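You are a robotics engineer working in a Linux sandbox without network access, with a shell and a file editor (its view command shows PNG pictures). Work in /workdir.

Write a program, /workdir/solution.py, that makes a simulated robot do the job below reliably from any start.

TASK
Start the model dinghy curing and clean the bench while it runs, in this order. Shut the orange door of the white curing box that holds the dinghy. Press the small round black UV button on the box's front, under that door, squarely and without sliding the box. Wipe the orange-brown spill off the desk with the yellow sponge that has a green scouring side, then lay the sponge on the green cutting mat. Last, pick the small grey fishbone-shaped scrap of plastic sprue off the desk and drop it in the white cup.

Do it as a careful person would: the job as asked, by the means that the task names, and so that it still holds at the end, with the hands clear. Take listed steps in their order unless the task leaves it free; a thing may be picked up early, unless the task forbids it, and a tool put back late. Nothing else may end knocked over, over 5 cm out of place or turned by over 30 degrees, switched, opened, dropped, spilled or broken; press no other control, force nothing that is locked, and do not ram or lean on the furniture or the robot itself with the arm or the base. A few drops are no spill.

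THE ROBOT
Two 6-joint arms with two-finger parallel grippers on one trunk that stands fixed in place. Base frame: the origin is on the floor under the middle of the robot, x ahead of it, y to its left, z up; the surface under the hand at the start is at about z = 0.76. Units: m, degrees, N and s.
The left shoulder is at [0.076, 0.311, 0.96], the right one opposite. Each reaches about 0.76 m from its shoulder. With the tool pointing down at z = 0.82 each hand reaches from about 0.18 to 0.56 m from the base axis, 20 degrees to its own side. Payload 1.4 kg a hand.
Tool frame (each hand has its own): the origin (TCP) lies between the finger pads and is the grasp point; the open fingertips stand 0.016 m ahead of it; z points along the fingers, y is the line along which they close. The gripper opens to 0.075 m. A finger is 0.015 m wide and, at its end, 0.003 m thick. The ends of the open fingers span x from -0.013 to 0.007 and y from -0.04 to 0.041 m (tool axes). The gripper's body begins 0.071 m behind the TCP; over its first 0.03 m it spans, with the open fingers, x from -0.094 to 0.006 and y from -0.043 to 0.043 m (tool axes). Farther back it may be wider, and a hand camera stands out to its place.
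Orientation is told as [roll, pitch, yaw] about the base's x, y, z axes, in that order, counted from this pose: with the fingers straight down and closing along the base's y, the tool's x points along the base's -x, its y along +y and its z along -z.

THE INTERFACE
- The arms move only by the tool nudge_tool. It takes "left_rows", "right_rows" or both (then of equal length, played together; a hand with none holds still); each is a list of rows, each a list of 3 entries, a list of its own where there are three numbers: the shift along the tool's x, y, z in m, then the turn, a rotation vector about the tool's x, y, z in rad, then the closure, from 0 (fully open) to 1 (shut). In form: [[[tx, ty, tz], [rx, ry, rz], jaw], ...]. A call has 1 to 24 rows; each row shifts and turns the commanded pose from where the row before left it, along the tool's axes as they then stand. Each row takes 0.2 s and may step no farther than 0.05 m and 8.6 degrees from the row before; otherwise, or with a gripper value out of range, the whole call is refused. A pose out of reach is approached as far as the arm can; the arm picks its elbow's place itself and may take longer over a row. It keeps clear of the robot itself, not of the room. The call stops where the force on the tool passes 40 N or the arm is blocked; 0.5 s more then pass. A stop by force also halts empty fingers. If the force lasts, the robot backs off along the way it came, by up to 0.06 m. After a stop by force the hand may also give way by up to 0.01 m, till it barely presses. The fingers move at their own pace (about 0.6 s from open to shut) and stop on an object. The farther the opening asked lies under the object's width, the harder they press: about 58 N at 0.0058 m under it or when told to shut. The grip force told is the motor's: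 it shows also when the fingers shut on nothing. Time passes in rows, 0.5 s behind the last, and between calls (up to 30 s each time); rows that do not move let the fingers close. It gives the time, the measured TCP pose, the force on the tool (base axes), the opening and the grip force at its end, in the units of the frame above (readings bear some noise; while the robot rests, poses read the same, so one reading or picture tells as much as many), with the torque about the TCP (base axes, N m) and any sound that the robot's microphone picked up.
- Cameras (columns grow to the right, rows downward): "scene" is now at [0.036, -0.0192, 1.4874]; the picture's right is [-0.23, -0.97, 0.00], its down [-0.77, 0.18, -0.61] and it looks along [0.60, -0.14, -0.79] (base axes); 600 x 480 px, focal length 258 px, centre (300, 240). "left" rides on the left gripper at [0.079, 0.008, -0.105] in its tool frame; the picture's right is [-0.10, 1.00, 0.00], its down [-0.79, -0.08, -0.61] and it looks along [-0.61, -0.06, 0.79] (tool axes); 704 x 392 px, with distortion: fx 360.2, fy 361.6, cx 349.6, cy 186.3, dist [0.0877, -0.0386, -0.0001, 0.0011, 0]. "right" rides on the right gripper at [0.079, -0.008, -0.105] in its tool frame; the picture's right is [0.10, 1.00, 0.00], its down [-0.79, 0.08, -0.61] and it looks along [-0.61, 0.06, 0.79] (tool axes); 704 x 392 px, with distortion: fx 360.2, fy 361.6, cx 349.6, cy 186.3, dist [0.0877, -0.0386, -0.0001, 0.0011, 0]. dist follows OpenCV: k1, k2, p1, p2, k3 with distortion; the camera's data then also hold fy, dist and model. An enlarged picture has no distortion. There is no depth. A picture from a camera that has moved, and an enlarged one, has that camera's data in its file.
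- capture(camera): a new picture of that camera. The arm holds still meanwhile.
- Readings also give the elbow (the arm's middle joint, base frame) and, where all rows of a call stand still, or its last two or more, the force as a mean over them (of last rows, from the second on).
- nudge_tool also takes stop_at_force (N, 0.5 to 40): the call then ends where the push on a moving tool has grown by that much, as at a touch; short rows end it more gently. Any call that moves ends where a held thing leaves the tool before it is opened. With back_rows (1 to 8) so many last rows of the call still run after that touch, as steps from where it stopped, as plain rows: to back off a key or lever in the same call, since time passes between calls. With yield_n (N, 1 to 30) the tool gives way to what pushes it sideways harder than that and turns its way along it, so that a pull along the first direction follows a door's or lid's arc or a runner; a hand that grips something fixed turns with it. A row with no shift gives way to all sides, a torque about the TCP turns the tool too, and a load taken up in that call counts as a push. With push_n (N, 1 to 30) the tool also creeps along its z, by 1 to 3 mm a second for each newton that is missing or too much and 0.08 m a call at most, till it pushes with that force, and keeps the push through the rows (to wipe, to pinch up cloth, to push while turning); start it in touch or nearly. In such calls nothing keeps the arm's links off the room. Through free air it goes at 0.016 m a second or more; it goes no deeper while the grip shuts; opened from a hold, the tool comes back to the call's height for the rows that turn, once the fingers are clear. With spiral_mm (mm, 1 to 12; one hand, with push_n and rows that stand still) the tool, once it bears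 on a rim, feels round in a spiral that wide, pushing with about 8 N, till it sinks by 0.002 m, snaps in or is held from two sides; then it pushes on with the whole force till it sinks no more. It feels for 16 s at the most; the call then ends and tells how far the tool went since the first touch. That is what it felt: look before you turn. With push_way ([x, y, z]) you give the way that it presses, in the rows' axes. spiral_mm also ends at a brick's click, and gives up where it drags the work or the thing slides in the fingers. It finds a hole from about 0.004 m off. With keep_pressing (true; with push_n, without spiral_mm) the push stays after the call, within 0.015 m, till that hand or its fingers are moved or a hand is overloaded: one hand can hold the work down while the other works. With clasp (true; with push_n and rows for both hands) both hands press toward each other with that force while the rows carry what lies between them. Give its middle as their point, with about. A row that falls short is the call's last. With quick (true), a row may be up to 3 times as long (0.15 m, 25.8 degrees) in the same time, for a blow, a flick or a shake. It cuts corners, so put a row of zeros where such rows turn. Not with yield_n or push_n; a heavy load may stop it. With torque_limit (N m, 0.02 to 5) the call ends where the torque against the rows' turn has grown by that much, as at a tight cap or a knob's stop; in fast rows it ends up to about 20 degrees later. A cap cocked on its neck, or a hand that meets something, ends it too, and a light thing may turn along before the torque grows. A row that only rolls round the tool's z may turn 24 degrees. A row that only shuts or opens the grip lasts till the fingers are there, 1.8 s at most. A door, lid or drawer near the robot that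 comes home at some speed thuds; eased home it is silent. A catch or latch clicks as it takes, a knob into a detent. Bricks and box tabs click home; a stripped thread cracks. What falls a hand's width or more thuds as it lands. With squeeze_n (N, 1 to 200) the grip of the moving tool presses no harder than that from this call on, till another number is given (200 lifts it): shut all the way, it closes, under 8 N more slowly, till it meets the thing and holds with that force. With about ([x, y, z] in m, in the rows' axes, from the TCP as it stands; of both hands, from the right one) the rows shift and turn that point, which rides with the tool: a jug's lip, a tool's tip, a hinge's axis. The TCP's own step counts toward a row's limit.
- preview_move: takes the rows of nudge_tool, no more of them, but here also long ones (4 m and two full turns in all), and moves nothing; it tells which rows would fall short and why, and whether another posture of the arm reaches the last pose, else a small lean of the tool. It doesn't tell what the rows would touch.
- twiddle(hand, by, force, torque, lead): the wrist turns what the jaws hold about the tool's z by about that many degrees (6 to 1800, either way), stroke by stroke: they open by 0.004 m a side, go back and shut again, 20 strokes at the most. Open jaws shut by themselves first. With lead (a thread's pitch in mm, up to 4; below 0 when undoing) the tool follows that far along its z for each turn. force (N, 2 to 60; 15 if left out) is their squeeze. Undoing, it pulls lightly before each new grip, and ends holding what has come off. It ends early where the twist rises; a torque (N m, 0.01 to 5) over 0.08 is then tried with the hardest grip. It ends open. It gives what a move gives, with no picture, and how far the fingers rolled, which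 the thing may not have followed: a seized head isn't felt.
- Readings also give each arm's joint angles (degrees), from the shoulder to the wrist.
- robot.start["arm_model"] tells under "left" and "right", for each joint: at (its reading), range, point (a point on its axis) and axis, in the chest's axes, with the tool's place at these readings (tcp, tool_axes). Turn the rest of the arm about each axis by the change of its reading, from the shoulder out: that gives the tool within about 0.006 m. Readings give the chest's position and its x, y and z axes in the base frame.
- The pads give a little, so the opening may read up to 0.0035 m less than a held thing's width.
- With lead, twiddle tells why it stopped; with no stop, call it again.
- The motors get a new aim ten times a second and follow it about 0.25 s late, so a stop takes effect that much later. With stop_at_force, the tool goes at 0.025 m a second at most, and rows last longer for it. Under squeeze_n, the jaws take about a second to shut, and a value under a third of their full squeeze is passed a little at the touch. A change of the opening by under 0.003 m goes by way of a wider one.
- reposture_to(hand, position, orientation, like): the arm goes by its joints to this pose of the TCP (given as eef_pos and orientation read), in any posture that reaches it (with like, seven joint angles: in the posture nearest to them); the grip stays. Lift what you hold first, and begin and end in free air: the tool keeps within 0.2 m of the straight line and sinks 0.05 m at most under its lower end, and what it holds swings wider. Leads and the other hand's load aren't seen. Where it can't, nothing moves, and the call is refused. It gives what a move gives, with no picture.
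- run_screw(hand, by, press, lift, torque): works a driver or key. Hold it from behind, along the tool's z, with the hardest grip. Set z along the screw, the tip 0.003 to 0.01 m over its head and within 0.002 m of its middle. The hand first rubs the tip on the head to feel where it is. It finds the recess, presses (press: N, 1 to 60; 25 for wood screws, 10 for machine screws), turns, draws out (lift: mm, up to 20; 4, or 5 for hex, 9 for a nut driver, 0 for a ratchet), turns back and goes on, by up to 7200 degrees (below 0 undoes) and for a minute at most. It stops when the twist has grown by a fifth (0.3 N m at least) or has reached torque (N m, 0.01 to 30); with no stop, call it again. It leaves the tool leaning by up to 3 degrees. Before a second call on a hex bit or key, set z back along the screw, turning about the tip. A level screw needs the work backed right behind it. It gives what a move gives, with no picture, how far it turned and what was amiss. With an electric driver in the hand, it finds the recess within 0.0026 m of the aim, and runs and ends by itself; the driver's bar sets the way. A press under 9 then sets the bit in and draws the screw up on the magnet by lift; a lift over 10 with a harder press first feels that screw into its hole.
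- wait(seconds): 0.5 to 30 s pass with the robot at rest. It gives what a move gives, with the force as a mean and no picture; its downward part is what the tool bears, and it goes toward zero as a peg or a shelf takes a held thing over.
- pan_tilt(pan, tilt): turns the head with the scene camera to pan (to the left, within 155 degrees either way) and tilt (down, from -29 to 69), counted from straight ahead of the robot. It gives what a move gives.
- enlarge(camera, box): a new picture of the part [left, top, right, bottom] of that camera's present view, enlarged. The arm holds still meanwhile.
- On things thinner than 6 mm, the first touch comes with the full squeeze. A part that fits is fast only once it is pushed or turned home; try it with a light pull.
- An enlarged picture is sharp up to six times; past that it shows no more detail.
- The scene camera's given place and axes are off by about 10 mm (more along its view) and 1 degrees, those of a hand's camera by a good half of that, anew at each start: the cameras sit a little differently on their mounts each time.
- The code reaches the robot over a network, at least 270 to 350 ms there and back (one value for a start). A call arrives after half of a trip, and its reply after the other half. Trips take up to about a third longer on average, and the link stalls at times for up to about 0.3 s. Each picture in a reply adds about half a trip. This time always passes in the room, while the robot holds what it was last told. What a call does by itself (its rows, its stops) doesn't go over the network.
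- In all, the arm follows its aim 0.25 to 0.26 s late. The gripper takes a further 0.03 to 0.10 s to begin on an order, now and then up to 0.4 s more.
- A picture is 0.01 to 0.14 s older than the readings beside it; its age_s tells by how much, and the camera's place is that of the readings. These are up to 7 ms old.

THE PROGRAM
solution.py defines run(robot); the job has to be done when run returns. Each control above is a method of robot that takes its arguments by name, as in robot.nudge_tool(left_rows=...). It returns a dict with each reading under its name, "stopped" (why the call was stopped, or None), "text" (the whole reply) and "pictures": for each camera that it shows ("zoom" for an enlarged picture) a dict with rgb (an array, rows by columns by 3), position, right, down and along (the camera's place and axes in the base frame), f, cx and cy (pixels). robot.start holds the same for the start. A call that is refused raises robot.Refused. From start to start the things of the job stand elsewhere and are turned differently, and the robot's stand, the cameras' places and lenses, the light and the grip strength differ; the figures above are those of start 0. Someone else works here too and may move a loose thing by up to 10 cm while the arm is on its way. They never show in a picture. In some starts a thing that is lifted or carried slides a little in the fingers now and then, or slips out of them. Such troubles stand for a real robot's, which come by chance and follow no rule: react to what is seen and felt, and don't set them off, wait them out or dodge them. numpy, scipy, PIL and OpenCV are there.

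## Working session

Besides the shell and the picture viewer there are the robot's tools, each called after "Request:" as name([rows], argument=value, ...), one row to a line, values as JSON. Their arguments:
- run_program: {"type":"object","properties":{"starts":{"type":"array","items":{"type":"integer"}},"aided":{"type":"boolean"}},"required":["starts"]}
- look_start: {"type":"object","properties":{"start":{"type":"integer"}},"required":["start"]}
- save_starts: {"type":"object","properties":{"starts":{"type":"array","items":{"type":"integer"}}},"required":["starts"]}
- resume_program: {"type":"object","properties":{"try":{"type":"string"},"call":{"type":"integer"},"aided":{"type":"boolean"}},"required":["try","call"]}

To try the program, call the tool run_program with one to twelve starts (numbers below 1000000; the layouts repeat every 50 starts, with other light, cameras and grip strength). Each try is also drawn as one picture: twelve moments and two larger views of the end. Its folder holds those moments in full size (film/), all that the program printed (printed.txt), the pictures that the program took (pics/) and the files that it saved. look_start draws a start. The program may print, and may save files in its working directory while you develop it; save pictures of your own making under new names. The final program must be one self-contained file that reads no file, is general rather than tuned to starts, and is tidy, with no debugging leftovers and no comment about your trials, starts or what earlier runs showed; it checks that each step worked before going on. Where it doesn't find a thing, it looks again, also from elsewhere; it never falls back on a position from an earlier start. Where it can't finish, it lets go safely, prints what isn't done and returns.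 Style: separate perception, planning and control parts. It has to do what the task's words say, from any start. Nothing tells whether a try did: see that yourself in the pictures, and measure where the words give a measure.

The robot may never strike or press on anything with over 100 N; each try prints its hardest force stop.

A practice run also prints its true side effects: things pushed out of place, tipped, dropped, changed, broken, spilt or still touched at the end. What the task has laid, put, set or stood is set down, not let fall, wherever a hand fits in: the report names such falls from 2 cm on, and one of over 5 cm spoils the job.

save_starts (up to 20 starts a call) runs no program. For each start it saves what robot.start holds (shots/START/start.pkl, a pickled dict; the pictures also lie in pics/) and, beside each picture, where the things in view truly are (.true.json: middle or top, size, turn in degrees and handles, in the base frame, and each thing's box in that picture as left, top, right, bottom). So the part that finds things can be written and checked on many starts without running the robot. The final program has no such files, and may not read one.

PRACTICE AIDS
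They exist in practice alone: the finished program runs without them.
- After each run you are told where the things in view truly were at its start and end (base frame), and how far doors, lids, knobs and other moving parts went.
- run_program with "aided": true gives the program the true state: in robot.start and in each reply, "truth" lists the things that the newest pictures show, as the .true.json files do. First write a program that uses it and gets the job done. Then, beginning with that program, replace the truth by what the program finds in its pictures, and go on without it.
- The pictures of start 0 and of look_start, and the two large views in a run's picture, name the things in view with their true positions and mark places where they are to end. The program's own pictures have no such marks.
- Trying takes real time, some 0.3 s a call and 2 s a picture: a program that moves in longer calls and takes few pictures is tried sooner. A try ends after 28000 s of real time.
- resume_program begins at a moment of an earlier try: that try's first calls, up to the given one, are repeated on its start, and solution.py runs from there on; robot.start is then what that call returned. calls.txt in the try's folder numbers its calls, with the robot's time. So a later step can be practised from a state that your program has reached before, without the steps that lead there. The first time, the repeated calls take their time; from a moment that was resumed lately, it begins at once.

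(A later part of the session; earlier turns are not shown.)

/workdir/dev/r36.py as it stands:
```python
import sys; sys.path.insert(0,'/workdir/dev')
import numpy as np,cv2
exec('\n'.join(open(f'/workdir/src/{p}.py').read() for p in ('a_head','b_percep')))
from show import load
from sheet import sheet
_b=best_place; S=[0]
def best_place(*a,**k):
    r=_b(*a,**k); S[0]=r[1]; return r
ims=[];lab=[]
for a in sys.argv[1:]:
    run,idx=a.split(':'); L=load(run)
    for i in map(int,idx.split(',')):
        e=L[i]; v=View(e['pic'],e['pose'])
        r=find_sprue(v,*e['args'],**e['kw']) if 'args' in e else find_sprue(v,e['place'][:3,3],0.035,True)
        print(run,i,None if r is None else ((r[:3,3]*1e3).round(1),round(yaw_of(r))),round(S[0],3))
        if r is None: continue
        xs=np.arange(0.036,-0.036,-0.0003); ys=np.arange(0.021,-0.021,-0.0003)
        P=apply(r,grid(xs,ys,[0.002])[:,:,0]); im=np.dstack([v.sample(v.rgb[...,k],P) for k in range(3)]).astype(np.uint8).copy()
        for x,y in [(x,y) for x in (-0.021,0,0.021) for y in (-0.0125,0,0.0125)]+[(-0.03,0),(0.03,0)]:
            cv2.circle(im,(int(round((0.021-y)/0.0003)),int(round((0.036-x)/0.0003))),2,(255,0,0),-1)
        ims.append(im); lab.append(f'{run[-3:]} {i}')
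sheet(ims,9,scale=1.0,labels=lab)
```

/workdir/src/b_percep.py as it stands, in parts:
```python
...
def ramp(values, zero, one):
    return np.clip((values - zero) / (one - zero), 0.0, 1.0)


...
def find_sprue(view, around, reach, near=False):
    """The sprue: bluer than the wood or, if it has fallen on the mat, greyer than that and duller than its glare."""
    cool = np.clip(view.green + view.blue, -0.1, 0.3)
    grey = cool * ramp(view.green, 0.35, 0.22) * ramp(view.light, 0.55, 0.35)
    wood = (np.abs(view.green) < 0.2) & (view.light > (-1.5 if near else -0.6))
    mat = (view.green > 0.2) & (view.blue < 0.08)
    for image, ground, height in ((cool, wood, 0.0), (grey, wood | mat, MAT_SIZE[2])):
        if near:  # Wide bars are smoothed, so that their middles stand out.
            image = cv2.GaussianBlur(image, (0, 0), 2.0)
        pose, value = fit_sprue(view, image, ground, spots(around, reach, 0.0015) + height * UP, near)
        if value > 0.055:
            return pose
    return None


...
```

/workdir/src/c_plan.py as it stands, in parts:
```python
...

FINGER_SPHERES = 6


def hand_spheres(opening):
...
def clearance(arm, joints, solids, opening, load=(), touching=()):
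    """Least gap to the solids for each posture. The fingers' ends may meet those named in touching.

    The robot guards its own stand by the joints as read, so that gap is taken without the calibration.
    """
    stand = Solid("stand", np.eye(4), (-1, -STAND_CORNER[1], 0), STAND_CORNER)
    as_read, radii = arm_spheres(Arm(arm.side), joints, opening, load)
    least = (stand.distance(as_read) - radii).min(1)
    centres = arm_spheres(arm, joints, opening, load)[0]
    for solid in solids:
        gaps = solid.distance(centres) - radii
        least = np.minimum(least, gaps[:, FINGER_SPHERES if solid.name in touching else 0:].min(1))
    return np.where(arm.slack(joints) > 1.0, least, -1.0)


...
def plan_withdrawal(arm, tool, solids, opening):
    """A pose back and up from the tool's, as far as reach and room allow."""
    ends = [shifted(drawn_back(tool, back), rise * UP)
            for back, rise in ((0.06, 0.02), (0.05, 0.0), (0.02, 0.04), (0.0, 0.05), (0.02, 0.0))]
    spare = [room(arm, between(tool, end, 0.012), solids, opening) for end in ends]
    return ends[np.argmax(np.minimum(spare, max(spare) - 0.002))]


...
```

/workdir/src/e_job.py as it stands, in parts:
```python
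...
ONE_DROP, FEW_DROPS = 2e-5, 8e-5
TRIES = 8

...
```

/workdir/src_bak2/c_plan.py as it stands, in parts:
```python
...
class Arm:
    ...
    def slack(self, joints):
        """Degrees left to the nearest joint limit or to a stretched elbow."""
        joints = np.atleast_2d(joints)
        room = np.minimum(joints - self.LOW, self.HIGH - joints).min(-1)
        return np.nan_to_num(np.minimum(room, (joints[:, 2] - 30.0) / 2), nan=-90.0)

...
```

View /workdir/dev/h.png

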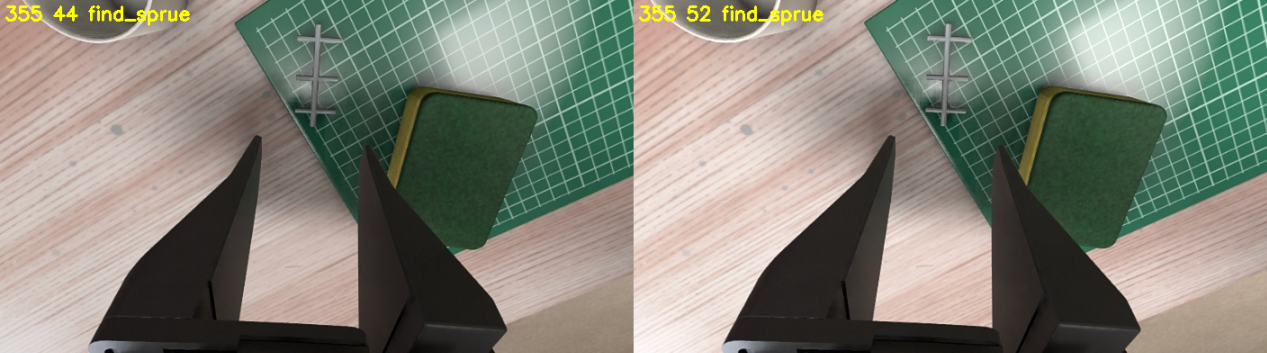

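```bash
cd /workdir && python3 - <<'P'
def rep(s,a,b):
    assert s.count(a)==1,a
    return s.replace(a,b)
s=open('src/c_plan.py').read()
s=rep(s,'''    """A pose back and up from the tool's, as far as reach and room allow."""''','''    """A pose back and up from the tool's, as far as reach and room allow; the tool's own if there is none."""''')
s=rep(s,'''    return ends[np.argmax(np.minimum(spare, max(spare) - 0.002))]''','''    return ends[np.argmax(np.minimum(spare, max(spare) - 0.002))] if max(spare) > NO_REACH else tool''')
s=rep(s,'''    return np.where(arm.slack(joints) > 1.0, least, -1.0)''','''    return np.where(arm.slack(joints) > 1.0, least, NO_REACH)''')
s=rep(s,'''FINGER_SPHERES = 6
''','''FINGER_SPHERES = 6
NO_REACH = -1.0  # The gap that is told for a posture the arm can't take.
''')
open('src/c_plan.py','w').write(s)
s=open('src/e_job.py').read()
s=rep(s,'TRIES = 8','TRIES = 10')
open('src/e_job.py','w').write(s)
s=open('src/b_percep.py').read()
s=rep(s,'''    grey = cool * ramp(view.green, 0.35, 0.22) * ramp(view.light, 0.55, 0.35)
''','''    grey = cool * ramp(view.green, 0.35, 0.12 if near else 0.22) * ramp(view.light, 0.55, 0.35)
''')
open('src/b_percep.py','w').write(s)
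P
grep -n "sprue\*" runs/046_start3{54,66,64,80,74}/log.txt | cut -c1-100
echo "045_start366:51 045_start355:53,55 045_start354:44,52 045_start364:44,45 045_start367:44 045_start372:50,52 044_start330:13,14 046_start355:44,52,60,68,93,94" > dev/matset.txt
export OMP_NUM_THREADS=1 OPENBLAS_NUM_THREADS=1; python3 dev/r36.py $(cat dev/matset.txt) | cut -c1-80
```

```text
runs/046_start354/log.txt:86: #33 t155 sprue* [508.3 245.4 759.3] -47 0.09
runs/046_start354/log.txt:88: #34 t158 sprue* [508.8 243.1 759.7] -48 0.10
runs/046_start354/log.txt:112: #44 t202 sprue* [ 519.3 -178.8  774.8] 14 0.11
runs/046_start354/log.txt:114: #45 t205 sprue* [ 520.2 -177.8  774.6] 14 0.11
runs/046_start366/log.txt:87: #33 t152 sprue* [458.3  98.4 760.9] -80 0.08
runs/046_start366/log.txt:89: #34 t155 sprue* [458.1  96.2 759.9] -81 0.09
runs/046_start366/log.txt:114: #44 t198 sprue* [ 463.1 -169.   765.6] -11 0.11
runs/046_start366/log.txt:116: #45 t201 sprue* [ 463.2 -170.   766.4] -11 0.11
runs/046_start364/log.txt:87: #33 t151 sprue* [421.1 255.5 758.9] -45 0.10
runs/046_start364/log.txt:89: #34 t154 sprue* [420.3 255.8 759.3] -45 0.10
runs/046_start364/log.txt:113: #44 t195 sprue* [ 507.8 -118.7  768.4] -70 0.11
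runs/046_start364/log.txt:115: #45 t198 sprue* [ 509.2 -119.6  768.8] -70 0.11
runs/046_start380/log.txt:86: #33 t148 sprue* [396.9 212.1 759.3] 46 0.08
runs/046_start380/log.txt:88: #34 t151 sprue* [397.3 213.1 758.3] 47 0.09
runs/046_start380/log.txt:112: #44 t196 sprue* [ 492.1 -133.1  770. ] -18 0.11
runs/046_start380/log.txt:114: #45 t198 sprue* [ 493.5 -135.1  770.2] -18 0.11
runs/046_start380/log.txt:135: #53 t228 sprue* [ 482.7 -124.   769.7] -46 0.11
runs/046_start380/log.txt:137: #54 t231 sprue* [ 484.5 -126.   770.1] -47 0.11
runs/046_start374/log.txt:89: #34 t152 sprue* [439.4 322.1 755.9] -82 0.09
runs/046_start374/log.txt:91: #35 t155 sprue* [438.4 320.7 752.3] -82 0.10
runs/046_start374/log.txt:115: #45 t198 sprue* [565.8 -38.  778. ] 87 0.10
runs/046_start374/log.txt:117: #46 t201 sprue* [566.6 -36.2 779.4] -93 0.10
045_start366 51 (array([ 458.7, -175.8,  762.5]), -3) 0.107
045_start355 53 (array([526.4, -41.3, 766. ]), -2) 0.095
045_start355 55 (array([527.6, -42.8, 765.4]), -2) 0.096
045_start354 44 (array([ 527.5, -150.2,  774. ]), -20) 0.095
045_start354 52 (array([ 527.1, -149.6,  773.8]), -20) 0.095
045_start364 44 (array([ 508. , -113.9,  772.5]), -75) 0.096
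045_start364 45 (array([ 508.6, -110.7,  772.4]), -75) 0.099
045_start367 44 (array([ 479.1, -118.3,  766.3]), 86) 0.1
045_start372 50 (array([ 411.1, -104.4,  769.8]), -15) 0.085
045_start372 52 (array([ 412.1, -106.5,  769.8]), -14) 0.083
044_start330 13 (array([ 322. , -135.2,  770.2]), 1) 0.087
044_start330 14 (array([ 324.2, -133.3,  770.8]), 2) 0.078
046_start355 44 (array([550.7, -53.5, 761.5]), -33) 0.057
046_start355 52 (array([551.6, -53.6, 762.7]), -32) 0.058
046_start355 60 (array([551. , -53.5, 763. ]), -32) 0.059
046_start355 68 (array([551.1, -53.6, 763.4]), -32) 0.056
046_start355 93 (array([515.3, -29.9, 765.7]), 8) 0.091
046_start355 94 (array([516.3, -30.1, 766.4]), 8) 0.096
```

View /workdir/dev/h.png

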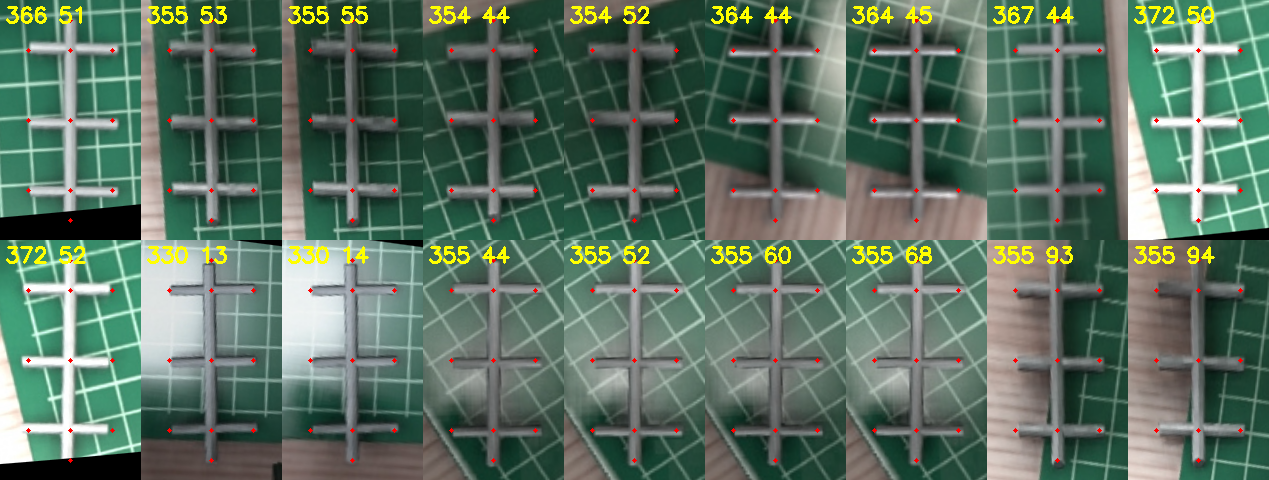

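```bash
cd /workdir && cat dev/build.sh && dev/build.sh harness full && wc -l solution.py src/*.py && cat dev/harness.py dev/full.py dev/troubles.py dev/sum.sh
```

```text
#!/bin/sh
cd /workdir
python3 - "$@" <<'P'
import sys
parts=[open(f'src/{p}.py').read().strip('\n') for p in ('a_head','b_percep','c_plan','d_ctrl','e_job')]
s='\n\n\n'.join(parts)+'\n'
for a in sys.argv[1:]: s+=open(f'dev/{a}.py').read()
open('solution.py','w').write(s); compile(s,'s','exec')
P
  2021 solution.py
   177 src/a_head.py
   483 src/b_percep.py
   528 src/c_plan.py
   218 src/d_ctrl.py
   504 src/e_job.py
  3931 total


# ---- dev harness
import pickle as _pk, re as _re
np.set_printoptions(precision=4,suppress=True,linewidth=200)
_F=open('log.txt','w')
def say(*a): print(*a,file=_F,flush=True)
LOG=[]; TRUTH={}; VERB=[False]; NOW=[0.0]
class Spy:
    def __init__(s,robot): s._r=robot; s.start=robot.start; s.Refused=robot.Refused; s.n=0; s._t(robot.start)
    def _t(s,r):
        for t in r.get('truth',[]) or []:
            if 'centre' in t: TRUTH[t['name']]=t
        NOW[0]=r.get('time_s',NOW[0])
    def __getattr__(s,k):
        f=getattr(s._r,k)
        def w(**a):
            r=f(**a); s._t(r); s.n+=1
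            if k in ('nudge_tool','reposture_to'):
                extra=[l for l in r['text'].split('\n') if not l.startswith(('left_','right_','chest','head ','time_s')) and 'joints allow' not in l and l.strip()]
                if extra or r['stopped']: say('  [%d t%.1f]'%(s.n,NOW[0]),r['stopped'] or '',extra)
            return r
        return w
_send0=Hand._send
def _send(h,rows,**o):
    try: _send0(h,rows,**o)
    except Trouble: show(h,'   %d STOP'%h.robot.n); raise
def _shown(name):
    f=getattr(Hand,name)
    def w(h,*a,**k):
        n=h.robot.n
        try: return f(h,*a,**k)
        finally:
            if VERB[0] and h.robot.n>n: show(h,'   %d %s'%(h.robot.n,name[:3]))
    setattr(Hand,name,w)
for _n in ('follow','_trim_toward','open_to','shut','renew_command'): _shown(_n)
Hand._send=_send
def show(h,tag=''):
    r=h.reply; n=h.name
    say(tag,n[0],'t%.1f'%r['time_s'],'pos',(h.pose[:3,3]*1e3).round(1),'err',((h.pose-h.goal)[:3,3]*1e3).round(1),'lat %.1f'%((h.pose-h.goal)[:3,3]@h.goal[:3,1]*1e3),'F',r[n+'_force'],'gap',h.opening,r[n+'_grasp_force'])
_init0=View.__init__
def _init(v,picture,pose): _init0(v,picture,pose); v.picture=picture
View.__init__=_init
def keep(view,tag,**k):
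    pic=dict(view.picture); pic['rgb']=cv2.imencode('.jpg',pic['rgb'],[1,96,cv2.IMWRITE_JPEG_SAMPLING_FACTOR,cv2.IMWRITE_JPEG_SAMPLING_FACTOR_444])[1]
    LOG.append(dict(tag=tag,pic=pic,pose=view.pose,T=dict(TRUTH),t=NOW[0],**k))
_best0=best_place; SC=[0]
def best_place(*a,**k):
    r=_best0(*a,**k); SC[0]=r[1]; return r
def _wrap(name):
    f=globals()[name]
    def w(view,*a,**k):
        SC[0]=np.nan; r=f(view,*a,**k); keep(view,name,args=a,kw=k,result=r)
        txt=r if not isinstance(r,np.ndarray) else ('%s %.0f'%((r[:3,3]*1e3).round(1),yaw_of(r)) if r.shape==(4,4) else len(r))
        say(' #%d t%.0f %s%s'%(len(LOG)-1,NOW[0],name[5:],'*' if k.get('near') or name=='trace_cup' else ''),txt,'%.2f'%SC[0] if SC[0]==SC[0] else '')
        return r
    globals()[name]=w
    if name[5:] in FINDERS: FINDERS[name[5:]]=w
for _n in [n for n in list(globals()) if n.startswith(('find_','trace_')) and n!='find_fingertips']: _wrap(_n)
NEAR_FINDERS.update(cup=trace_cup,sponge=partial(find_sponge,near=True),sprue=partial(find_sprue,near=True))
def save(job=None):
    _pk.dump(LOG,open('log.pkl','wb'))
VERB[0]=True
_run0=run
def _step(name):
    f=getattr(Job,name)
    def w(j,*a,**k):
        say('==',name,'t%.0f'%NOW[0], 'call',j.head.robot.n)
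        try: return f(j,*a,**k)
        except Exception as e:
            say('!! Trouble',name,e)
            if not isinstance(e,Trouble): import traceback; say(traceback.format_exc())
            raise
    setattr(Job,name,w)
for _n in ('get_ready','shut_door','press_button','put_cup_back','wipe_and_lay_sponge','drop_sprue','move_cup','let_go','aim_at_cup','release_sponge','open_door_wide','drag_sprue_nearer'): _step(_n)
_wet0=is_wet
def is_wet(view,points):
    r=_wet0(view,points)
    if len(points)==1: keep(view,'wet'); say(' #%d wet'%(len(LOG)-1),r.sum())
    return r
_rd0=read_display; _D=[]
def read_display(view,box):
    r=_rd0(view,box); _D.append(r); keep(view,'display'); say(' #%d display %.2f'%(len(LOG)-1,(r*_D[0]).sum())); return r
_sic0=sprue_is_in_cup
def sprue_is_in_cup(view,cup):
    r=_sic0(view,cup); keep(view,'incup',cup=cup); say(' #%d incup'%(len(LOG)-1),r); return r
_open0=Hand.open_to
def _open(h,o):
    sp=h.taken_at is not None and h.opening<0.029 and len(h.load)==3
    if sp: keep(h.look(),'drop'); keep(JOB[0].head.close_up(JOB[0].bench.cup[:3,3]+0.06*UP,0.06),'drop')
    _open0(h,o)
Hand.open_to=_open
_str0=Job.straddle
def _str(j,h,*a):
    say('>> straddle'); _str0(j,h,*a); say('<< straddle'); keep(h.look(),'astride')
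Job.straddle=_str
JOB=[]; _ji=Job.__init__
def _jinit(j,r): _ji(j,r); JOB.append(j)
Job.__init__=_jinit
def run(robot):
    try:
        _run0(Spy(robot)); j=JOB[0]; j.bench.cup is None or keep(j.head.close_up(j.bench.cup[:3,3]+0.04*UP,0.06),'end',cup=j.bench.cup)
    finally: save()

# ---- dev only: provoke a grip on the sprue's spine, and a trouble with the sprue held over the cup
_TR=dict(spine=1,cup=1)
_td0=Hand.touch_desk
def _td(h,grasp):
    if _TR['spine']:
        _TR['spine']=0; say('!! FORCED SPINE')
        s=JOB[0].bench.sprue; way=(s[:3,3]-grasp[:3,3])@s[:3,0]
        grasp=shifted(grasp,np.sign(way)*0.0105*s[:3,0])
    _td0(h,grasp)
Hand.touch_desk=_td
_se0=Hand.settle
def _se(h,*a,**k):
    _se0(h,*a,**k)
    if _TR['cup'] and len(h.load)==3:
        _TR['cup']=0; raise Trouble('forced: over the cup')
Hand.settle=_se
Job.press_button=lambda j: True
#!/bin/sh
# compact log summary of a run batch
for d in /workdir/runs/$1_start*; do
python3 - $d <<'P'
import sys,re
d=sys.argv[1]; out=[]
ab={'get_ready':'RDY','shut_door':'DOOR','press_button':'BTN','put_cup_back':'back','wipe_and_lay_sponge':'WIPE','drop_sprue':'SPR','move_cup':'mv','let_go':'LETGO','aim_at_cup':'','release_sponge':'rel'}
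for l in open(d+'/log.txt'):
    w=l.split()
    if not w: continue
    if w[0]=='==': out.append(ab.get(w[1],w[1]))
    elif w[0]=='!!' and w[2] not in('move_cup','aim_at_cup'): out.append('<<'+' '.join(w[3:])+'>>')
    elif w[0].startswith('[') : out.append('{'+re.sub(r"[\[\]']|heard: ",'',' '.join(w[2:]))[:70]+'}')
    elif w[0][0]=='#' and w[1]=='wet': out.append('w'+w[2])
    elif w[0][0]=='#' and w[1]=='incup': out.append('in'+w[2][0])
    elif w[0][0]=='#' and len(w)>2 and w[2]=='door_angle': out.append(w[3].rstrip('0').rstrip('.'))
print(d.split('start')[1],' '.join(x for x in out if x))
P
done
```

Request:
run_program(starts=[331,332,333,334,335,336,337,338,339,350,351,352])

```text
start 331: the program ran to its end; ended at 335 s after 180 calls; force stops 0; side effects: none; picture: runs/047_start331/film.png
truly, at the start (base frame, m): curing box door middle [0.566, 0.204, 0.881], turned to 50.0 degrees (shut 0.0, open 110.0); curing box start button middle [0.648, 0.105, 0.787], slid to -0.0 (shut 0.0, open 0.002); sponge middle [0.291, -0.018, 0.776]; work mat top [0.45, -0.23, 0.763], turned -90.0 degrees; scrap sprue middle [0.305, 0.241, 0.762], turned 117.0 degrees; mixing cup middle [0.462, 0.075, 0.79], turned -91.0 degrees; work mat middle [0.45, -0.23, 0.761], turned -90.0 degrees
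truly, at the end (base frame, m): curing box door middle [0.646, 0.166, 0.881], turned to 0.0 degrees (shut 0.0, open 110.0); curing box start button middle [0.648, 0.105, 0.787], slid to -0.0 (shut 0.0, open 0.002); sponge middle [0.415, -0.153, 0.779]; work mat top [0.45, -0.23, 0.763], turned -90.0 degrees; scrap sprue middle [0.463, 0.07, 0.788], turned 69.0 degrees; mixing cup middle [0.464, 0.072, 0.79], turned -89.0 degrees; spare rudder middle [0.4, -0.83, 0.762], turned -90.0 degrees; work mat middle [0.45, -0.23, 0.761], turned -90.0 degrees
truly, parts that move: curing box door turns from 0 (shut) to 110 (open) degrees: 50 at the start, -0 to 50 on the way, 0 at the end; curing box start button slides from 0 (shut) to 2 (open) mm: -0 at the start, -0 to 1.5 on the way, -0 at the end; parts scale tare button slides from 0 (shut) to 2 (open) mm: -0 at the start, -0 to -0 on the way, -0 at the end; charger start button slides from 0 (shut) to 2 (open) mm: -0 at the start, -0 to -0 on the way, -0 at the end
All done.

start 332: the program ran to its end; ended at 241 s after 134 calls; force stops 0; side effects: none; picture: runs/047_start332/film.png
truly, at the start (base frame, m): curing box door middle [0.566, 0.204, 0.881], turned to 50.0 degrees (shut 0.0, open 110.0); curing box start button middle [0.648, 0.105, 0.787], slid to -0.0 (shut 0.0, open 0.002); sponge middle [0.412, 0.02, 0.776]; work mat top [0.45, -0.23, 0.763], turned -90.0 degrees; scrap sprue middle [0.49, 0.231, 0.762], turned 150.0 degrees; mixing cup middle [0.621, -0.072, 0.79], turned 116.0 degrees; work mat middle [0.45, -0.23, 0.761], turned -90.0 degrees
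truly, at the end (base frame, m): curing box door middle [0.646, 0.166, 0.881], turned to 0.0 degrees (shut 0.0, open 110.0); curing box start button middle [0.648, 0.105, 0.787], slid to -0.0 (shut 0.0, open 0.002); sponge middle [0.41, -0.154, 0.779]; work mat top [0.45, -0.23, 0.763], turned -90.0 degrees; scrap sprue middle [0.615, -0.077, 0.793], turned 110.0 degrees; mixing cup middle [0.622, -0.073, 0.79], turned 117.0 degrees; spare rudder middle [0.4, -0.83, 0.762], turned -90.0 degrees
truly, parts that move: curing box door turns from 0 (shut) to 110 (open) degrees: 50 at the start, -0 to 50 on the way, 0 at the end; curing box start button slides from 0 (shut) to 2 (open) mm: -0 at the start, -0 to 1.5 on the way, -0 at the end; parts scale tare button slides from 0 (shut) to 2 (open) mm: -0 at the start, -0 to -0 on the way, -0 at the end; charger start button slides from 0 (shut) to 2 (open) mm: -0 at the start, -0 to -0 on the way, -0 at the end
All done.

start 333: the program ran to its end; ended at 320 s after 176 calls; force stops 0; side effects: none; picture: runs/047_start333/film.png
truly, at the start (base frame, m): curing box door middle [0.616, 0.254, 0.881], turned to 50.0 degrees (shut 0.0, open 110.0); curing box start button middle [0.698, 0.155, 0.787], slid to -0.0 (shut 0.0, open 0.002); sponge middle [0.405, 0.079, 0.776]; work mat top [0.5, -0.18, 0.763], turned -90.0 degrees; scrap sprue middle [0.416, 0.287, 0.762], turned -158.0 degrees; mixing cup middle [0.582, 0.087, 0.79], turned 91.0 degrees; work mat middle [0.5, -0.18, 0.761], turned -90.0 degrees
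truly, at the end (base frame, m): curing box door middle [0.696, 0.216, 0.881], turned to 0.0 degrees (shut 0.0, open 110.0); curing box start button middle [0.698, 0.155, 0.787], slid to -0.0 (shut 0.0, open 0.002); sponge middle [0.465, -0.102, 0.779]; work mat top [0.5, -0.18, 0.763], turned -90.0 degrees; scrap sprue middle [0.584, 0.084, 0.788], turned -160.0 degrees; mixing cup middle [0.582, 0.083, 0.79], turned 91.0 degrees; spare rudder middle [0.45, -0.78, 0.762], turned -90.0 degrees
truly, parts that move: curing box door turns from 0 (shut) to 110 (open) degrees: 50 at the start, -0 to 50 on the way, 0 at the end; curing box start button slides from 0 (shut) to 2 (open) mm: -0 at the start, -0 to 1.5 on the way, -0 at the end; parts scale tare button slides from 0 (shut) to 2 (open) mm: -0 at the start, -0 to -0 on the way, -0 at the end; charger start button slides from 0 (shut) to 2 (open) mm: -0 at the start, -0 to -0 on the way, -0 at the end
All done.

start 334: the program ran to its end; ended at 436 s after 239 calls; force stops 0; side effects: none; picture: runs/047_start334/film.png
truly, at the start (base frame, m): curing box door middle [0.516, 0.204, 0.881], turned to 50.0 degrees (shut 0.0, open 110.0); sponge middle [0.261, -0.024, 0.776]; work mat top [0.4, -0.23, 0.763], turned -90.0 degrees; scrap sprue middle [0.439, 0.243, 0.762], turned 140.0 degrees; mixing cup middle [0.463, 0.07, 0.79], turned 41.0 degrees; work mat middle [0.4, -0.23, 0.761], turned -90.0 degrees
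truly, at the end (base frame, m): curing box door middle [0.596, 0.166, 0.881], turned to 0.0 degrees (shut 0.0, open 110.0); sponge middle [0.364, -0.196, 0.779]; work mat top [0.4, -0.23, 0.763], turned -90.0 degrees; scrap sprue middle [0.402, 0.079, 0.788], turned 112.0 degrees; mixing cup middle [0.402, 0.082, 0.79], turned 40.0 degrees; work mat middle [0.4, -0.23, 0.761], turned -90.0 degrees; spare rudder middle [0.35, -0.83, 0.762], turned -90.0 degrees
truly, parts that move: curing box door turns from 0 (shut) to 110 (open) degrees: 50 at the start, -0 to 50 on the way, 0 at the end; curing box start button slides from 0 (shut) to 2 (open) mm: -0 at the start, -0 to 1.5 on the way, -0 at the end; parts scale tare button slides from 0 (shut) to 2 (open) mm: -0 at the start, -0 to -0 on the way, -0 at the end; charger start button slides from 0 (shut) to 2 (open) mm: -0 at the start, -0 to -0 on the way, -0 at the end
Trouble: the cup is not where it was
All done.

start 335: the program ran to its end; ended at 358 s after 194 calls; force stops 0; side effects: none; picture: runs/047_start335/film.png
truly, at the start (base frame, m): curing box door middle [0.566, 0.204, 0.881], turned to 50.0 degrees (shut 0.0, open 110.0); curing box start button middle [0.648, 0.105, 0.787], slid to -0.0 (shut 0.0, open 0.002); sponge middle [0.422, -0.01, 0.776]; work mat top [0.45, -0.23, 0.763], turned -90.0 degrees; scrap sprue middle [0.385, 0.218, 0.762], turned 145.0 degrees; mixing cup middle [0.559, 0.048, 0.79], turned 50.0 degrees; work mat middle [0.45, -0.23, 0.761], turned -90.0 degrees
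truly, at the end (base frame, m): curing box door middle [0.646, 0.166, 0.881], turned to 0.0 degrees (shut 0.0, open 110.0); curing box start button middle [0.648, 0.105, 0.787], slid to -0.0 (shut 0.0, open 0.002); sponge middle [0.418, -0.152, 0.779]; work mat top [0.45, -0.23, 0.763], turned -90.0 degrees; scrap sprue middle [0.566, 0.048, 0.788], turned 166.0 degrees; mixing cup middle [0.564, 0.048, 0.79], turned 51.0 degrees; spare rudder middle [0.4, -0.83, 0.762], turned -90.0 degrees
truly, parts that move: curing box door turns from 0 (shut) to 110 (open) degrees: 50 at the start, -0 to 50 on the way, 0 at the end; curing box start button slides from 0 (shut) to 2 (open) mm: -0 at the start, -0 to 1.5 on the way, -0 at the end; parts scale tare button slides from 0 (shut) to 2 (open) mm: -0 at the start, -0 to -0 on the way, -0 at the end; charger start button slides from 0 (shut) to 2 (open) mm: -0 at the start, -0 to -0 on the way, -0 at the end
Trouble: the cup has been moved
All done.

start 336: the program ran to its end; ended at 322 s after 182 calls; force stops 0; side effects: none; picture: runs/047_start336/film.png
truly, at the start (base frame, m): curing box door middle [0.616, 0.204, 0.881], turned to 50.0 degrees (shut 0.0, open 110.0); curing box start button middle [0.698, 0.105, 0.787], slid to -0.0 (shut 0.0, open 0.002); sponge middle [0.377, 0.009, 0.776]; work mat top [0.5, -0.23, 0.763], turned -90.0 degrees; scrap sprue middle [0.505, 0.243, 0.762], turned -117.0 degrees; mixing cup middle [0.475, 0.019, 0.79], turned 91.0 degrees; work mat middle [0.5, -0.23, 0.761], turned -90.0 degrees
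truly, at the end (base frame, m): curing box door middle [0.696, 0.166, 0.881], turned to 0.0 degrees (shut 0.0, open 110.0); curing box start button middle [0.698, 0.105, 0.787], slid to -0.0 (shut 0.0, open 0.002); sponge middle [0.458, -0.152, 0.779]; work mat top [0.5, -0.23, 0.763], turned -90.0 degrees; scrap sprue middle [0.477, 0.015, 0.788], turned 33.0 degrees; mixing cup middle [0.478, 0.017, 0.79], turned 93.0 degrees
truly, parts that move: curing box door turns from 0 (shut) to 110 (open) degrees: 50 at the start, -0 to 50 on the way, 0 at the end; curing box start button slides from 0 (shut) to 2 (open) mm: -0 at the start, -0 to 1.5 on the way, -0 at the end; parts scale tare button slides from 0 (shut) to 2 (open) mm: -0 at the start, -0 to -0 on the way, -0 at the end; charger start button slides from 0 (shut) to 2 (open) mm: -0 at the start, -0 to -0 on the way, -0 at the end
All done.

start 337: the program ran to its end; ended at 239 s after 134 calls; force stops 0; side effects: none; picture: runs/047_start337/film.png
truly, at the start (base frame, m): curing box door middle [0.566, 0.204, 0.881], turned to 50.0 degrees (shut 0.0, open 110.0); sponge middle [0.359, 0.029, 0.776]; scrap sprue middle [0.382, 0.218, 0.762], turned -156.0 degrees; mixing cup middle [0.6, -0.07, 0.79], turned 34.0 degrees; work mat middle [0.45, -0.23, 0.761], turned -90.0 degrees
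truly, at the end (base frame, m): curing box door middle [0.646, 0.166, 0.881], turned to 0.0 degrees (shut 0.0, open 110.0); curing box start button middle [0.648, 0.105, 0.787], slid to -0.0 (shut 0.0, open 0.002); sponge middle [0.448, -0.229, 0.779]; work mat top [0.45, -0.23, 0.763], turned -90.0 degrees; scrap sprue middle [0.602, -0.07, 0.788], turned -161.0 degrees; mixing cup middle [0.6, -0.07, 0.79], turned 34.0 degrees; work mat middle [0.45, -0.23, 0.761], turned -90.0 degrees; spare rudder middle [0.4, -0.83, 0.762], turned -90.0 degrees
truly, parts that move: curing box door turns from 0 (shut) to 110 (open) degrees: 50 at the start, -0 to 50 on the way, 0 at the end; curing box start button slides from 0 (shut) to 2 (open) mm: -0 at the start, -0 to 1.5 on the way, -0 at the end; parts scale tare button slides from 0 (shut) to 2 (open) mm: -0 at the start, -0 to -0 on the way, -0 at the end; charger start button slides from 0 (shut) to 2 (open) mm: -0 at the start, -0 to -0 on the way, -0 at the end
All done.

start 338: the program ran to its end; ended at 263 s after 139 calls; force stops 0; side effects: none; picture: runs/047_start338/film.png
truly, at the start (base frame, m): curing box door middle [0.566, 0.204, 0.881], turned to 50.0 degrees (shut 0.0, open 110.0); curing box start button middle [0.648, 0.105, 0.787], slid to -0.0 (shut 0.0, open 0.002); sponge middle [0.392, 0.004, 0.776]; work mat top [0.45, -0.23, 0.763], turned -90.0 degrees; scrap sprue middle [0.299, 0.245, 0.762], turned -86.0 degrees; mixing cup middle [0.622, 0.01, 0.79], turned 84.0 degrees; work mat middle [0.45, -0.23, 0.761], turned -90.0 degrees
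truly, at the end (base frame, m): curing box door middle [0.646, 0.166, 0.881], turned to 0.0 degrees (shut 0.0, open 110.0); curing box start button middle [0.648, 0.105, 0.787], slid to -0.0 (shut 0.0, open 0.002); sponge middle [0.414, -0.155, 0.779]; work mat top [0.45, -0.23, 0.763], turned -90.0 degrees; scrap sprue middle [0.621, 0.011, 0.788], turned 155.0 degrees; mixing cup middle [0.622, 0.01, 0.79], turned 84.0 degrees; spare rudder middle [0.4, -0.83, 0.762], turned -90.0 degrees; work mat middle [0.45, -0.23, 0.761], turned -90.0 degrees
truly, parts that move: curing box door turns from 0 (shut) to 110 (open) degrees: 50 at the start, -0 to 50 on the way, 0 at the end; curing box start button slides from 0 (shut) to 2 (open) mm: -0 at the start, -0 to 1.5 on the way, -0 at the end; parts scale tare button slides from 0 (shut) to 2 (open) mm: -0 at the start, -0 to -0 on the way, -0 at the end; charger start button slides from 0 (shut) to 2 (open) mm: -0 at the start, -0 to -0 on the way, -0 at the end
All done.

start 339: the program ran to its end; ended at 333 s after 183 calls; force stops 0; side effects: none; picture: runs/047_start339/film.png
truly, at the start (base frame, m): curing box door middle [0.566, 0.154, 0.881], turned to 50.0 degrees (shut 0.0, open 110.0); sponge middle [0.383, -0.072, 0.776]; work mat top [0.45, -0.28, 0.763], turned -90.0 degrees; scrap sprue middle [0.32, 0.2, 0.762], turned 146.0 degrees; mixing cup middle [0.594, 0.024, 0.79], turned 129.0 degrees; work mat middle [0.45, -0.28, 0.761], turned -90.0 degrees
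truly, at the end (base frame, m): curing box door middle [0.646, 0.116, 0.881], turned to 0.0 degrees (shut 0.0, open 110.0); curing box start button middle [0.648, 0.055, 0.787], slid to -0.0 (shut 0.0, open 0.002); sponge middle [0.448, -0.281, 0.779]; work mat top [0.45, -0.28, 0.763], turned -90.0 degrees; scrap sprue middle [0.602, 0.021, 0.788], turned -161.0 degrees; mixing cup middle [0.599, 0.021, 0.79], turned 128.0 degrees; work mat middle [0.45, -0.28, 0.761], turned -90.0 degrees
truly, parts that move: curing box door turns from 0 (shut) to 110 (open) degrees: 50 at the start, -0 to 50 on the way, 0 at the end; curing box start button slides from 0 (shut) to 2 (open) mm: -0 at the start, -0 to 1.5 on the way, -0 at the end; parts scale tare button slides from 0 (shut) to 2 (open) mm: -0 at the start, -0 to -0 on the way, -0 at the end; charger start button slides from 0 (shut) to 2 (open) mm: -0 at the start, -0 to -0 on the way, -0 at the end
All done.

start 350: the program ran to its end; ended at 313 s after 181 calls; force stops 0; side effects: none; picture: runs/047_start350/film.png
truly, at the start (base frame, m): curing box door middle [0.616, 0.154, 0.881], turned to 50.0 degrees (shut 0.0, open 110.0); curing box start button middle [0.698, 0.055, 0.787], slid to -0.0 (shut 0.0, open 0.002); sponge middle [0.512, -0.048, 0.776]; scrap sprue middle [0.511, 0.146, 0.762], turned 154.0 degrees; mixing cup middle [0.633, -0.037, 0.79], turned -126.0 degrees; work mat middle [0.5, -0.28, 0.761], turned -90.0 degrees
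truly, at the end (base frame, m): curing box door middle [0.696, 0.116, 0.881], turned to 0.0 degrees (shut 0.0, open 110.0); curing box start button middle [0.698, 0.055, 0.787], slid to -0.0 (shut 0.0, open 0.002); sponge middle [0.465, -0.202, 0.779]; work mat top [0.5, -0.28, 0.763], turned -90.0 degrees; scrap sprue middle [0.638, -0.04, 0.788], turned 164.0 degrees; mixing cup middle [0.636, -0.038, 0.79], turned -126.0 degrees; work mat middle [0.5, -0.28, 0.761], turned -90.0 degrees
truly, parts that move: curing box door turns from 0 (shut) to 110 (open) degrees: 50 at the start, -0 to 50 on the way, 0 at the end; curing box start button slides from 0 (shut) to 2 (open) mm: -0 at the start, -0 to 1.5 on the way, -0 at the end; parts scale tare button slides from 0 (shut) to 2 (open) mm: -0 at the start, -0 to -0 on the way, -0 at the end; charger start button slides from 0 (shut) to 2 (open) mm: -0 at the start, -0 to -0 on the way, -0 at the end
All done.

start 351: the program ran to its end; ended at 291 s after 154 calls; force stops 0; side effects: none; picture: runs/047_start351/film.png
truly, at the start (base frame, m): curing box door middle [0.616, 0.254, 0.881], turned to 50.0 degrees (shut 0.0, open 110.0); sponge middle [0.343, 0.03, 0.776]; work mat top [0.5, -0.18, 0.763], turned -90.0 degrees; scrap sprue middle [0.333, 0.267, 0.762], turned -109.0 degrees; mixing cup middle [0.449, 0.031, 0.79], turned -159.0 degrees; work mat middle [0.5, -0.18, 0.761], turned -90.0 degrees
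truly, at the end (base frame, m): curing box door middle [0.696, 0.216, 0.881], turned to 0.0 degrees (shut 0.0, open 110.0); curing box start button middle [0.698, 0.155, 0.787], slid to -0.0 (shut 0.0, open 0.002); sponge middle [0.468, -0.103, 0.779]; work mat top [0.5, -0.18, 0.763], turned -90.0 degrees; scrap sprue middle [0.452, 0.029, 0.788], turned 176.0 degrees; mixing cup middle [0.45, 0.031, 0.79], turned -159.0 degrees; spare rudder middle [0.45, -0.78, 0.762], turned -90.0 degrees
truly, parts that move: curing box door turns from 0 (shut) to 110 (open) degrees: 50 at the start, -0 to 50 on the way, 0 at the end; curing box start button slides from 0 (shut) to 2 (open) mm: -0 at the start, -0 to 1.5 on the way, -0 at the end; parts scale tare button slides from 0 (shut) to 2 (open) mm: -0 at the start, -0 to -0 on the way, -0 at the end; charger start button slides from 0 (shut) to 2 (open) mm: -0 at the start, -0 to -0 on the way, -0 at the end
All done.

start 352: the program ran to its end; ended at 338 s after 178 calls; force stops 0; side effects: none; picture: runs/047_start352/film.png
truly, at the start (base frame, m): curing box door middle [0.566, 0.204, 0.881], turned to 50.0 degrees (shut 0.0, open 110.0); curing box start button middle [0.648, 0.105, 0.787], slid to -0.0 (shut 0.0, open 0.002); sponge middle [0.418, -0.001, 0.776]; work mat top [0.45, -0.23, 0.763], turned -90.0 degrees; scrap sprue middle [0.302, 0.269, 0.762], turned 111.0 degrees; mixing cup middle [0.503, 0.111, 0.79], turned -35.0 degrees; work mat middle [0.45, -0.23, 0.761], turned -90.0 degrees
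truly, at the end (base frame, m): curing box door middle [0.646, 0.166, 0.881], turned to 0.0 degrees (shut 0.0, open 110.0); curing box start button middle [0.648, 0.105, 0.787], slid to -0.0 (shut 0.0, open 0.002); sponge middle [0.409, -0.15, 0.779]; work mat top [0.45, -0.23, 0.763], turned -90.0 degrees; scrap sprue middle [0.513, 0.107, 0.788], turned 108.0 degrees; mixing cup middle [0.513, 0.11, 0.79], turned -36.0 degrees; work mat middle [0.45, -0.23, 0.761], turned -90.0 degrees; spare rudder middle [0.4, -0.83, 0.762], turned -90.0 degrees
truly, parts that move: curing box door turns from 0 (shut) to 110 (open) degrees: 50 at the start, -0 to 50 on the way, 0 at the end; curing box start button slides from 0 (shut) to 2 (open) mm: -0 at the start, -0 to 1.5 on the way, -0 at the end; parts scale tare button slides from 0 (shut) to 2 (open) mm: -0 at the start, -0 to -0 on the way, -0 at the end; charger start button slides from 0 (shut) to 2 (open) mm: -0 at the start, -0 to -0 on the way, -0 at the end
All done.
```

```bash
cd /workdir && dev/sum.sh 047 | cut -c1-300; grep -n -E "==|!!|#.*cup" runs/047_start334/log.txt | cut -c1-160 | head -90
```

```text
331 RDY 49.75 w590 DOOR 49.75 mv DOOR 49.75 10.75 3 0.75 0.75 DOOR 0.75 BTN {click} BTN back mv back WIPE w0 rel WIPE w0 SPR SPR inT back LETGO
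332 RDY 49.75 w585 DOOR 49.75 11 3.5 0.5 0.25 DOOR 0.5 BTN {click} BTN back WIPE w0 rel WIPE w0 SPR SPR inT back LETGO
333 RDY 50 w601 DOOR 50 mv DOOR 50 11 3 0.5 0.25 DOOR 0.75 BTN {click} BTN back mv back WIPE w0 rel WIPE w0 SPR SPR inT back LETGO
334 RDY 49.75 w586 DOOR 49.75 mv <<the cup is not where it was>> LETGO DOOR 49.75 mv DOOR 49.75 13.5 3.5 0.5 0.75 DOOR 0.5 BTN {click} BTN back mv back WIPE mv WIPE w0 rel WIPE w0 SPR SPR inT back mv back LETGO
335 RDY 49.75 w584 DOOR 49.75 mv DOOR 49.75 9.25 2.25 0.75 0.75 DOOR 0.75 BTN {click} BTN back mv <<the cup has been moved>> LETGO back mv back WIPE w3 w0 rel WIPE w0 SPR SPR inT back LETGO
336 RDY 49.75 w595 DOOR 49.75 mv DOOR 49.75 10.25 3.5 0.5 0.5 DOOR 0.25 BTN {click} BTN back mv back WIPE w0 rel WIPE w0 SPR SPR inT back LETGO
337 RDY 50 w587 DOOR 50 7.75 4 0.75 0.75 DOOR 0.75 BTN {click} BTN back WIPE w0 rel WIPE w0 SPR SPR inT back LETGO
338 RDY 50 w592 DOOR 50 9.75 3.25 1 0.75 DOOR 0.75 BTN {click} BTN back WIPE w0 rel WIPE w0 SPR SPR inF inT back LETGO
339 RDY 50 w592 DOOR 50 mv DOOR 50 10 3.5 0.75 0.5 DOOR 0.75 BTN {click} BTN back mv back WIPE w0 rel WIPE w0 SPR SPR inT back LETGO
350 RDY 50 w550 DOOR 50 mv DOOR 50 9.25 4.5 0.75 0.75 DOOR 0.5 BTN {click} BTN back mv back WIPE w0 rel WIPE w0 SPR SPR inT back LETGO
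351 RDY 50 w587 DOOR 50 12.5 3 0.75 0.75 DOOR 0.5 BTN {click} BTN back WIPE w0 rel WIPE w0 rel WIPE w0 SPR SPR inT back LETGO
352 RDY 50 w589 DOOR 50 mv DOOR 50 10.5 3.25 1 0.75 DOOR 1 BTN {click} BTN back mv back WIPE w0 rel WIPE w0 SPR SPR inT back LETGO
1:== get_ready t0 call 0
15:== shut_door t34 call 18
18: #6 t38 cup [467.9  75.5 760. ] 0 0.73
21:== move_cup t38 call 21
24: #9 t47 _cup* None -0.20
25:!! Trouble move_cup the cup is not where it was
26:!! Trouble shut_door the cup is not where it was
27:== let_go t47 call 24
31:== shut_door t56 call 27
33: #11 t56 cup [401.2  84.4 760. ] 0 0.72
36:== move_cup t56 call 29
39: #14 t65 _cup* [405.4  85.8 758.5] 0 0.59
41: #15 t67 _cup* [405.8  85.9 760.8] 0 0.56
58:== shut_door t91 call 49
61: #18 t98 cup [387.7 -21.3 760. ] 0 0.73
66: #21 t109 cup [388.3 -21.7 760. ] 0 0.86
77:== shut_door t128 call 66
80:== press_button t132 call 68
82: #28 t132 cup [387.7 -21.3 760. ] 0 0.74
87: #31 t144 cup [388.5 -21.7 760. ] 0 0.85
109:== press_button t168 call 94
112:== put_cup_back t175 call 97
113: #35 t175 cup [387.5 -21.3 760. ] 0 0.75
116:== move_cup t175 call 98
119: #38 t183 _cup* [390.7 -20.1 764.2] 0 0.66
121: #39 t186 _cup* [391.9 -18.1 765.3] 0 0.62
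138:== put_cup_back t210 call 118
140: #41 t214 cup [404.3  84.6 760. ] 0 0.73
143:== wipe_and_lay_sponge t214 call 120
144: #44 t214 cup [404.5  84.6 760. ] 0 0.74
147:== move_cup t214 call 121
150: #47 t225 _cup* [407.   87.5 763.3] 0 0.65
152: #48 t227 _cup* [407.6  87.9 763.6] 0 0.57
169:== wipe_and_lay_sponge t250 call 141
171: #50 t254 cup [377.5  26.5 760. ] 0 0.74
176: #53 t267 cup None 0.41
193: #58 t290 cup [377.7  26.1 760. ] 0 0.76
199:== release_sponge t316 call 170
205:== wipe_and_lay_sponge t330 call 175
207: #60 t338 cup [377.5  26.5 760. ] 0 0.74
211:== drop_sprue t338 call 179
212: #64 t338 cup [377.5  26.5 760. ] 0 0.73
217: #67 t348 cup [377.5  27.  760. ] 0 0.83
228:== aim_at_cup t364 call 193
230: #70 t367 _cup* [382.7  27.  761.1] 0 0.63
240:== drop_sprue t384 call 206
242: #73 t388 cup [378.7  25.9 760. ] 0 0.75
247: #78 incup True
248:== put_cup_back t388 call 211
249: #79 t388 cup [378.7  25.7 760. ] 0 0.75
254:== move_cup t388 call 214
257: #84 t402 _cup* [381.   27.5 764.1] 0 0.65
259: #85 t404 _cup* [382.7  29.1 764. ] 0 0.61
276:== put_cup_back t428 call 234
278: #87 t432 cup [405.9  86.9 760. ] 0 0.74
283:== let_go t432 call 238
```

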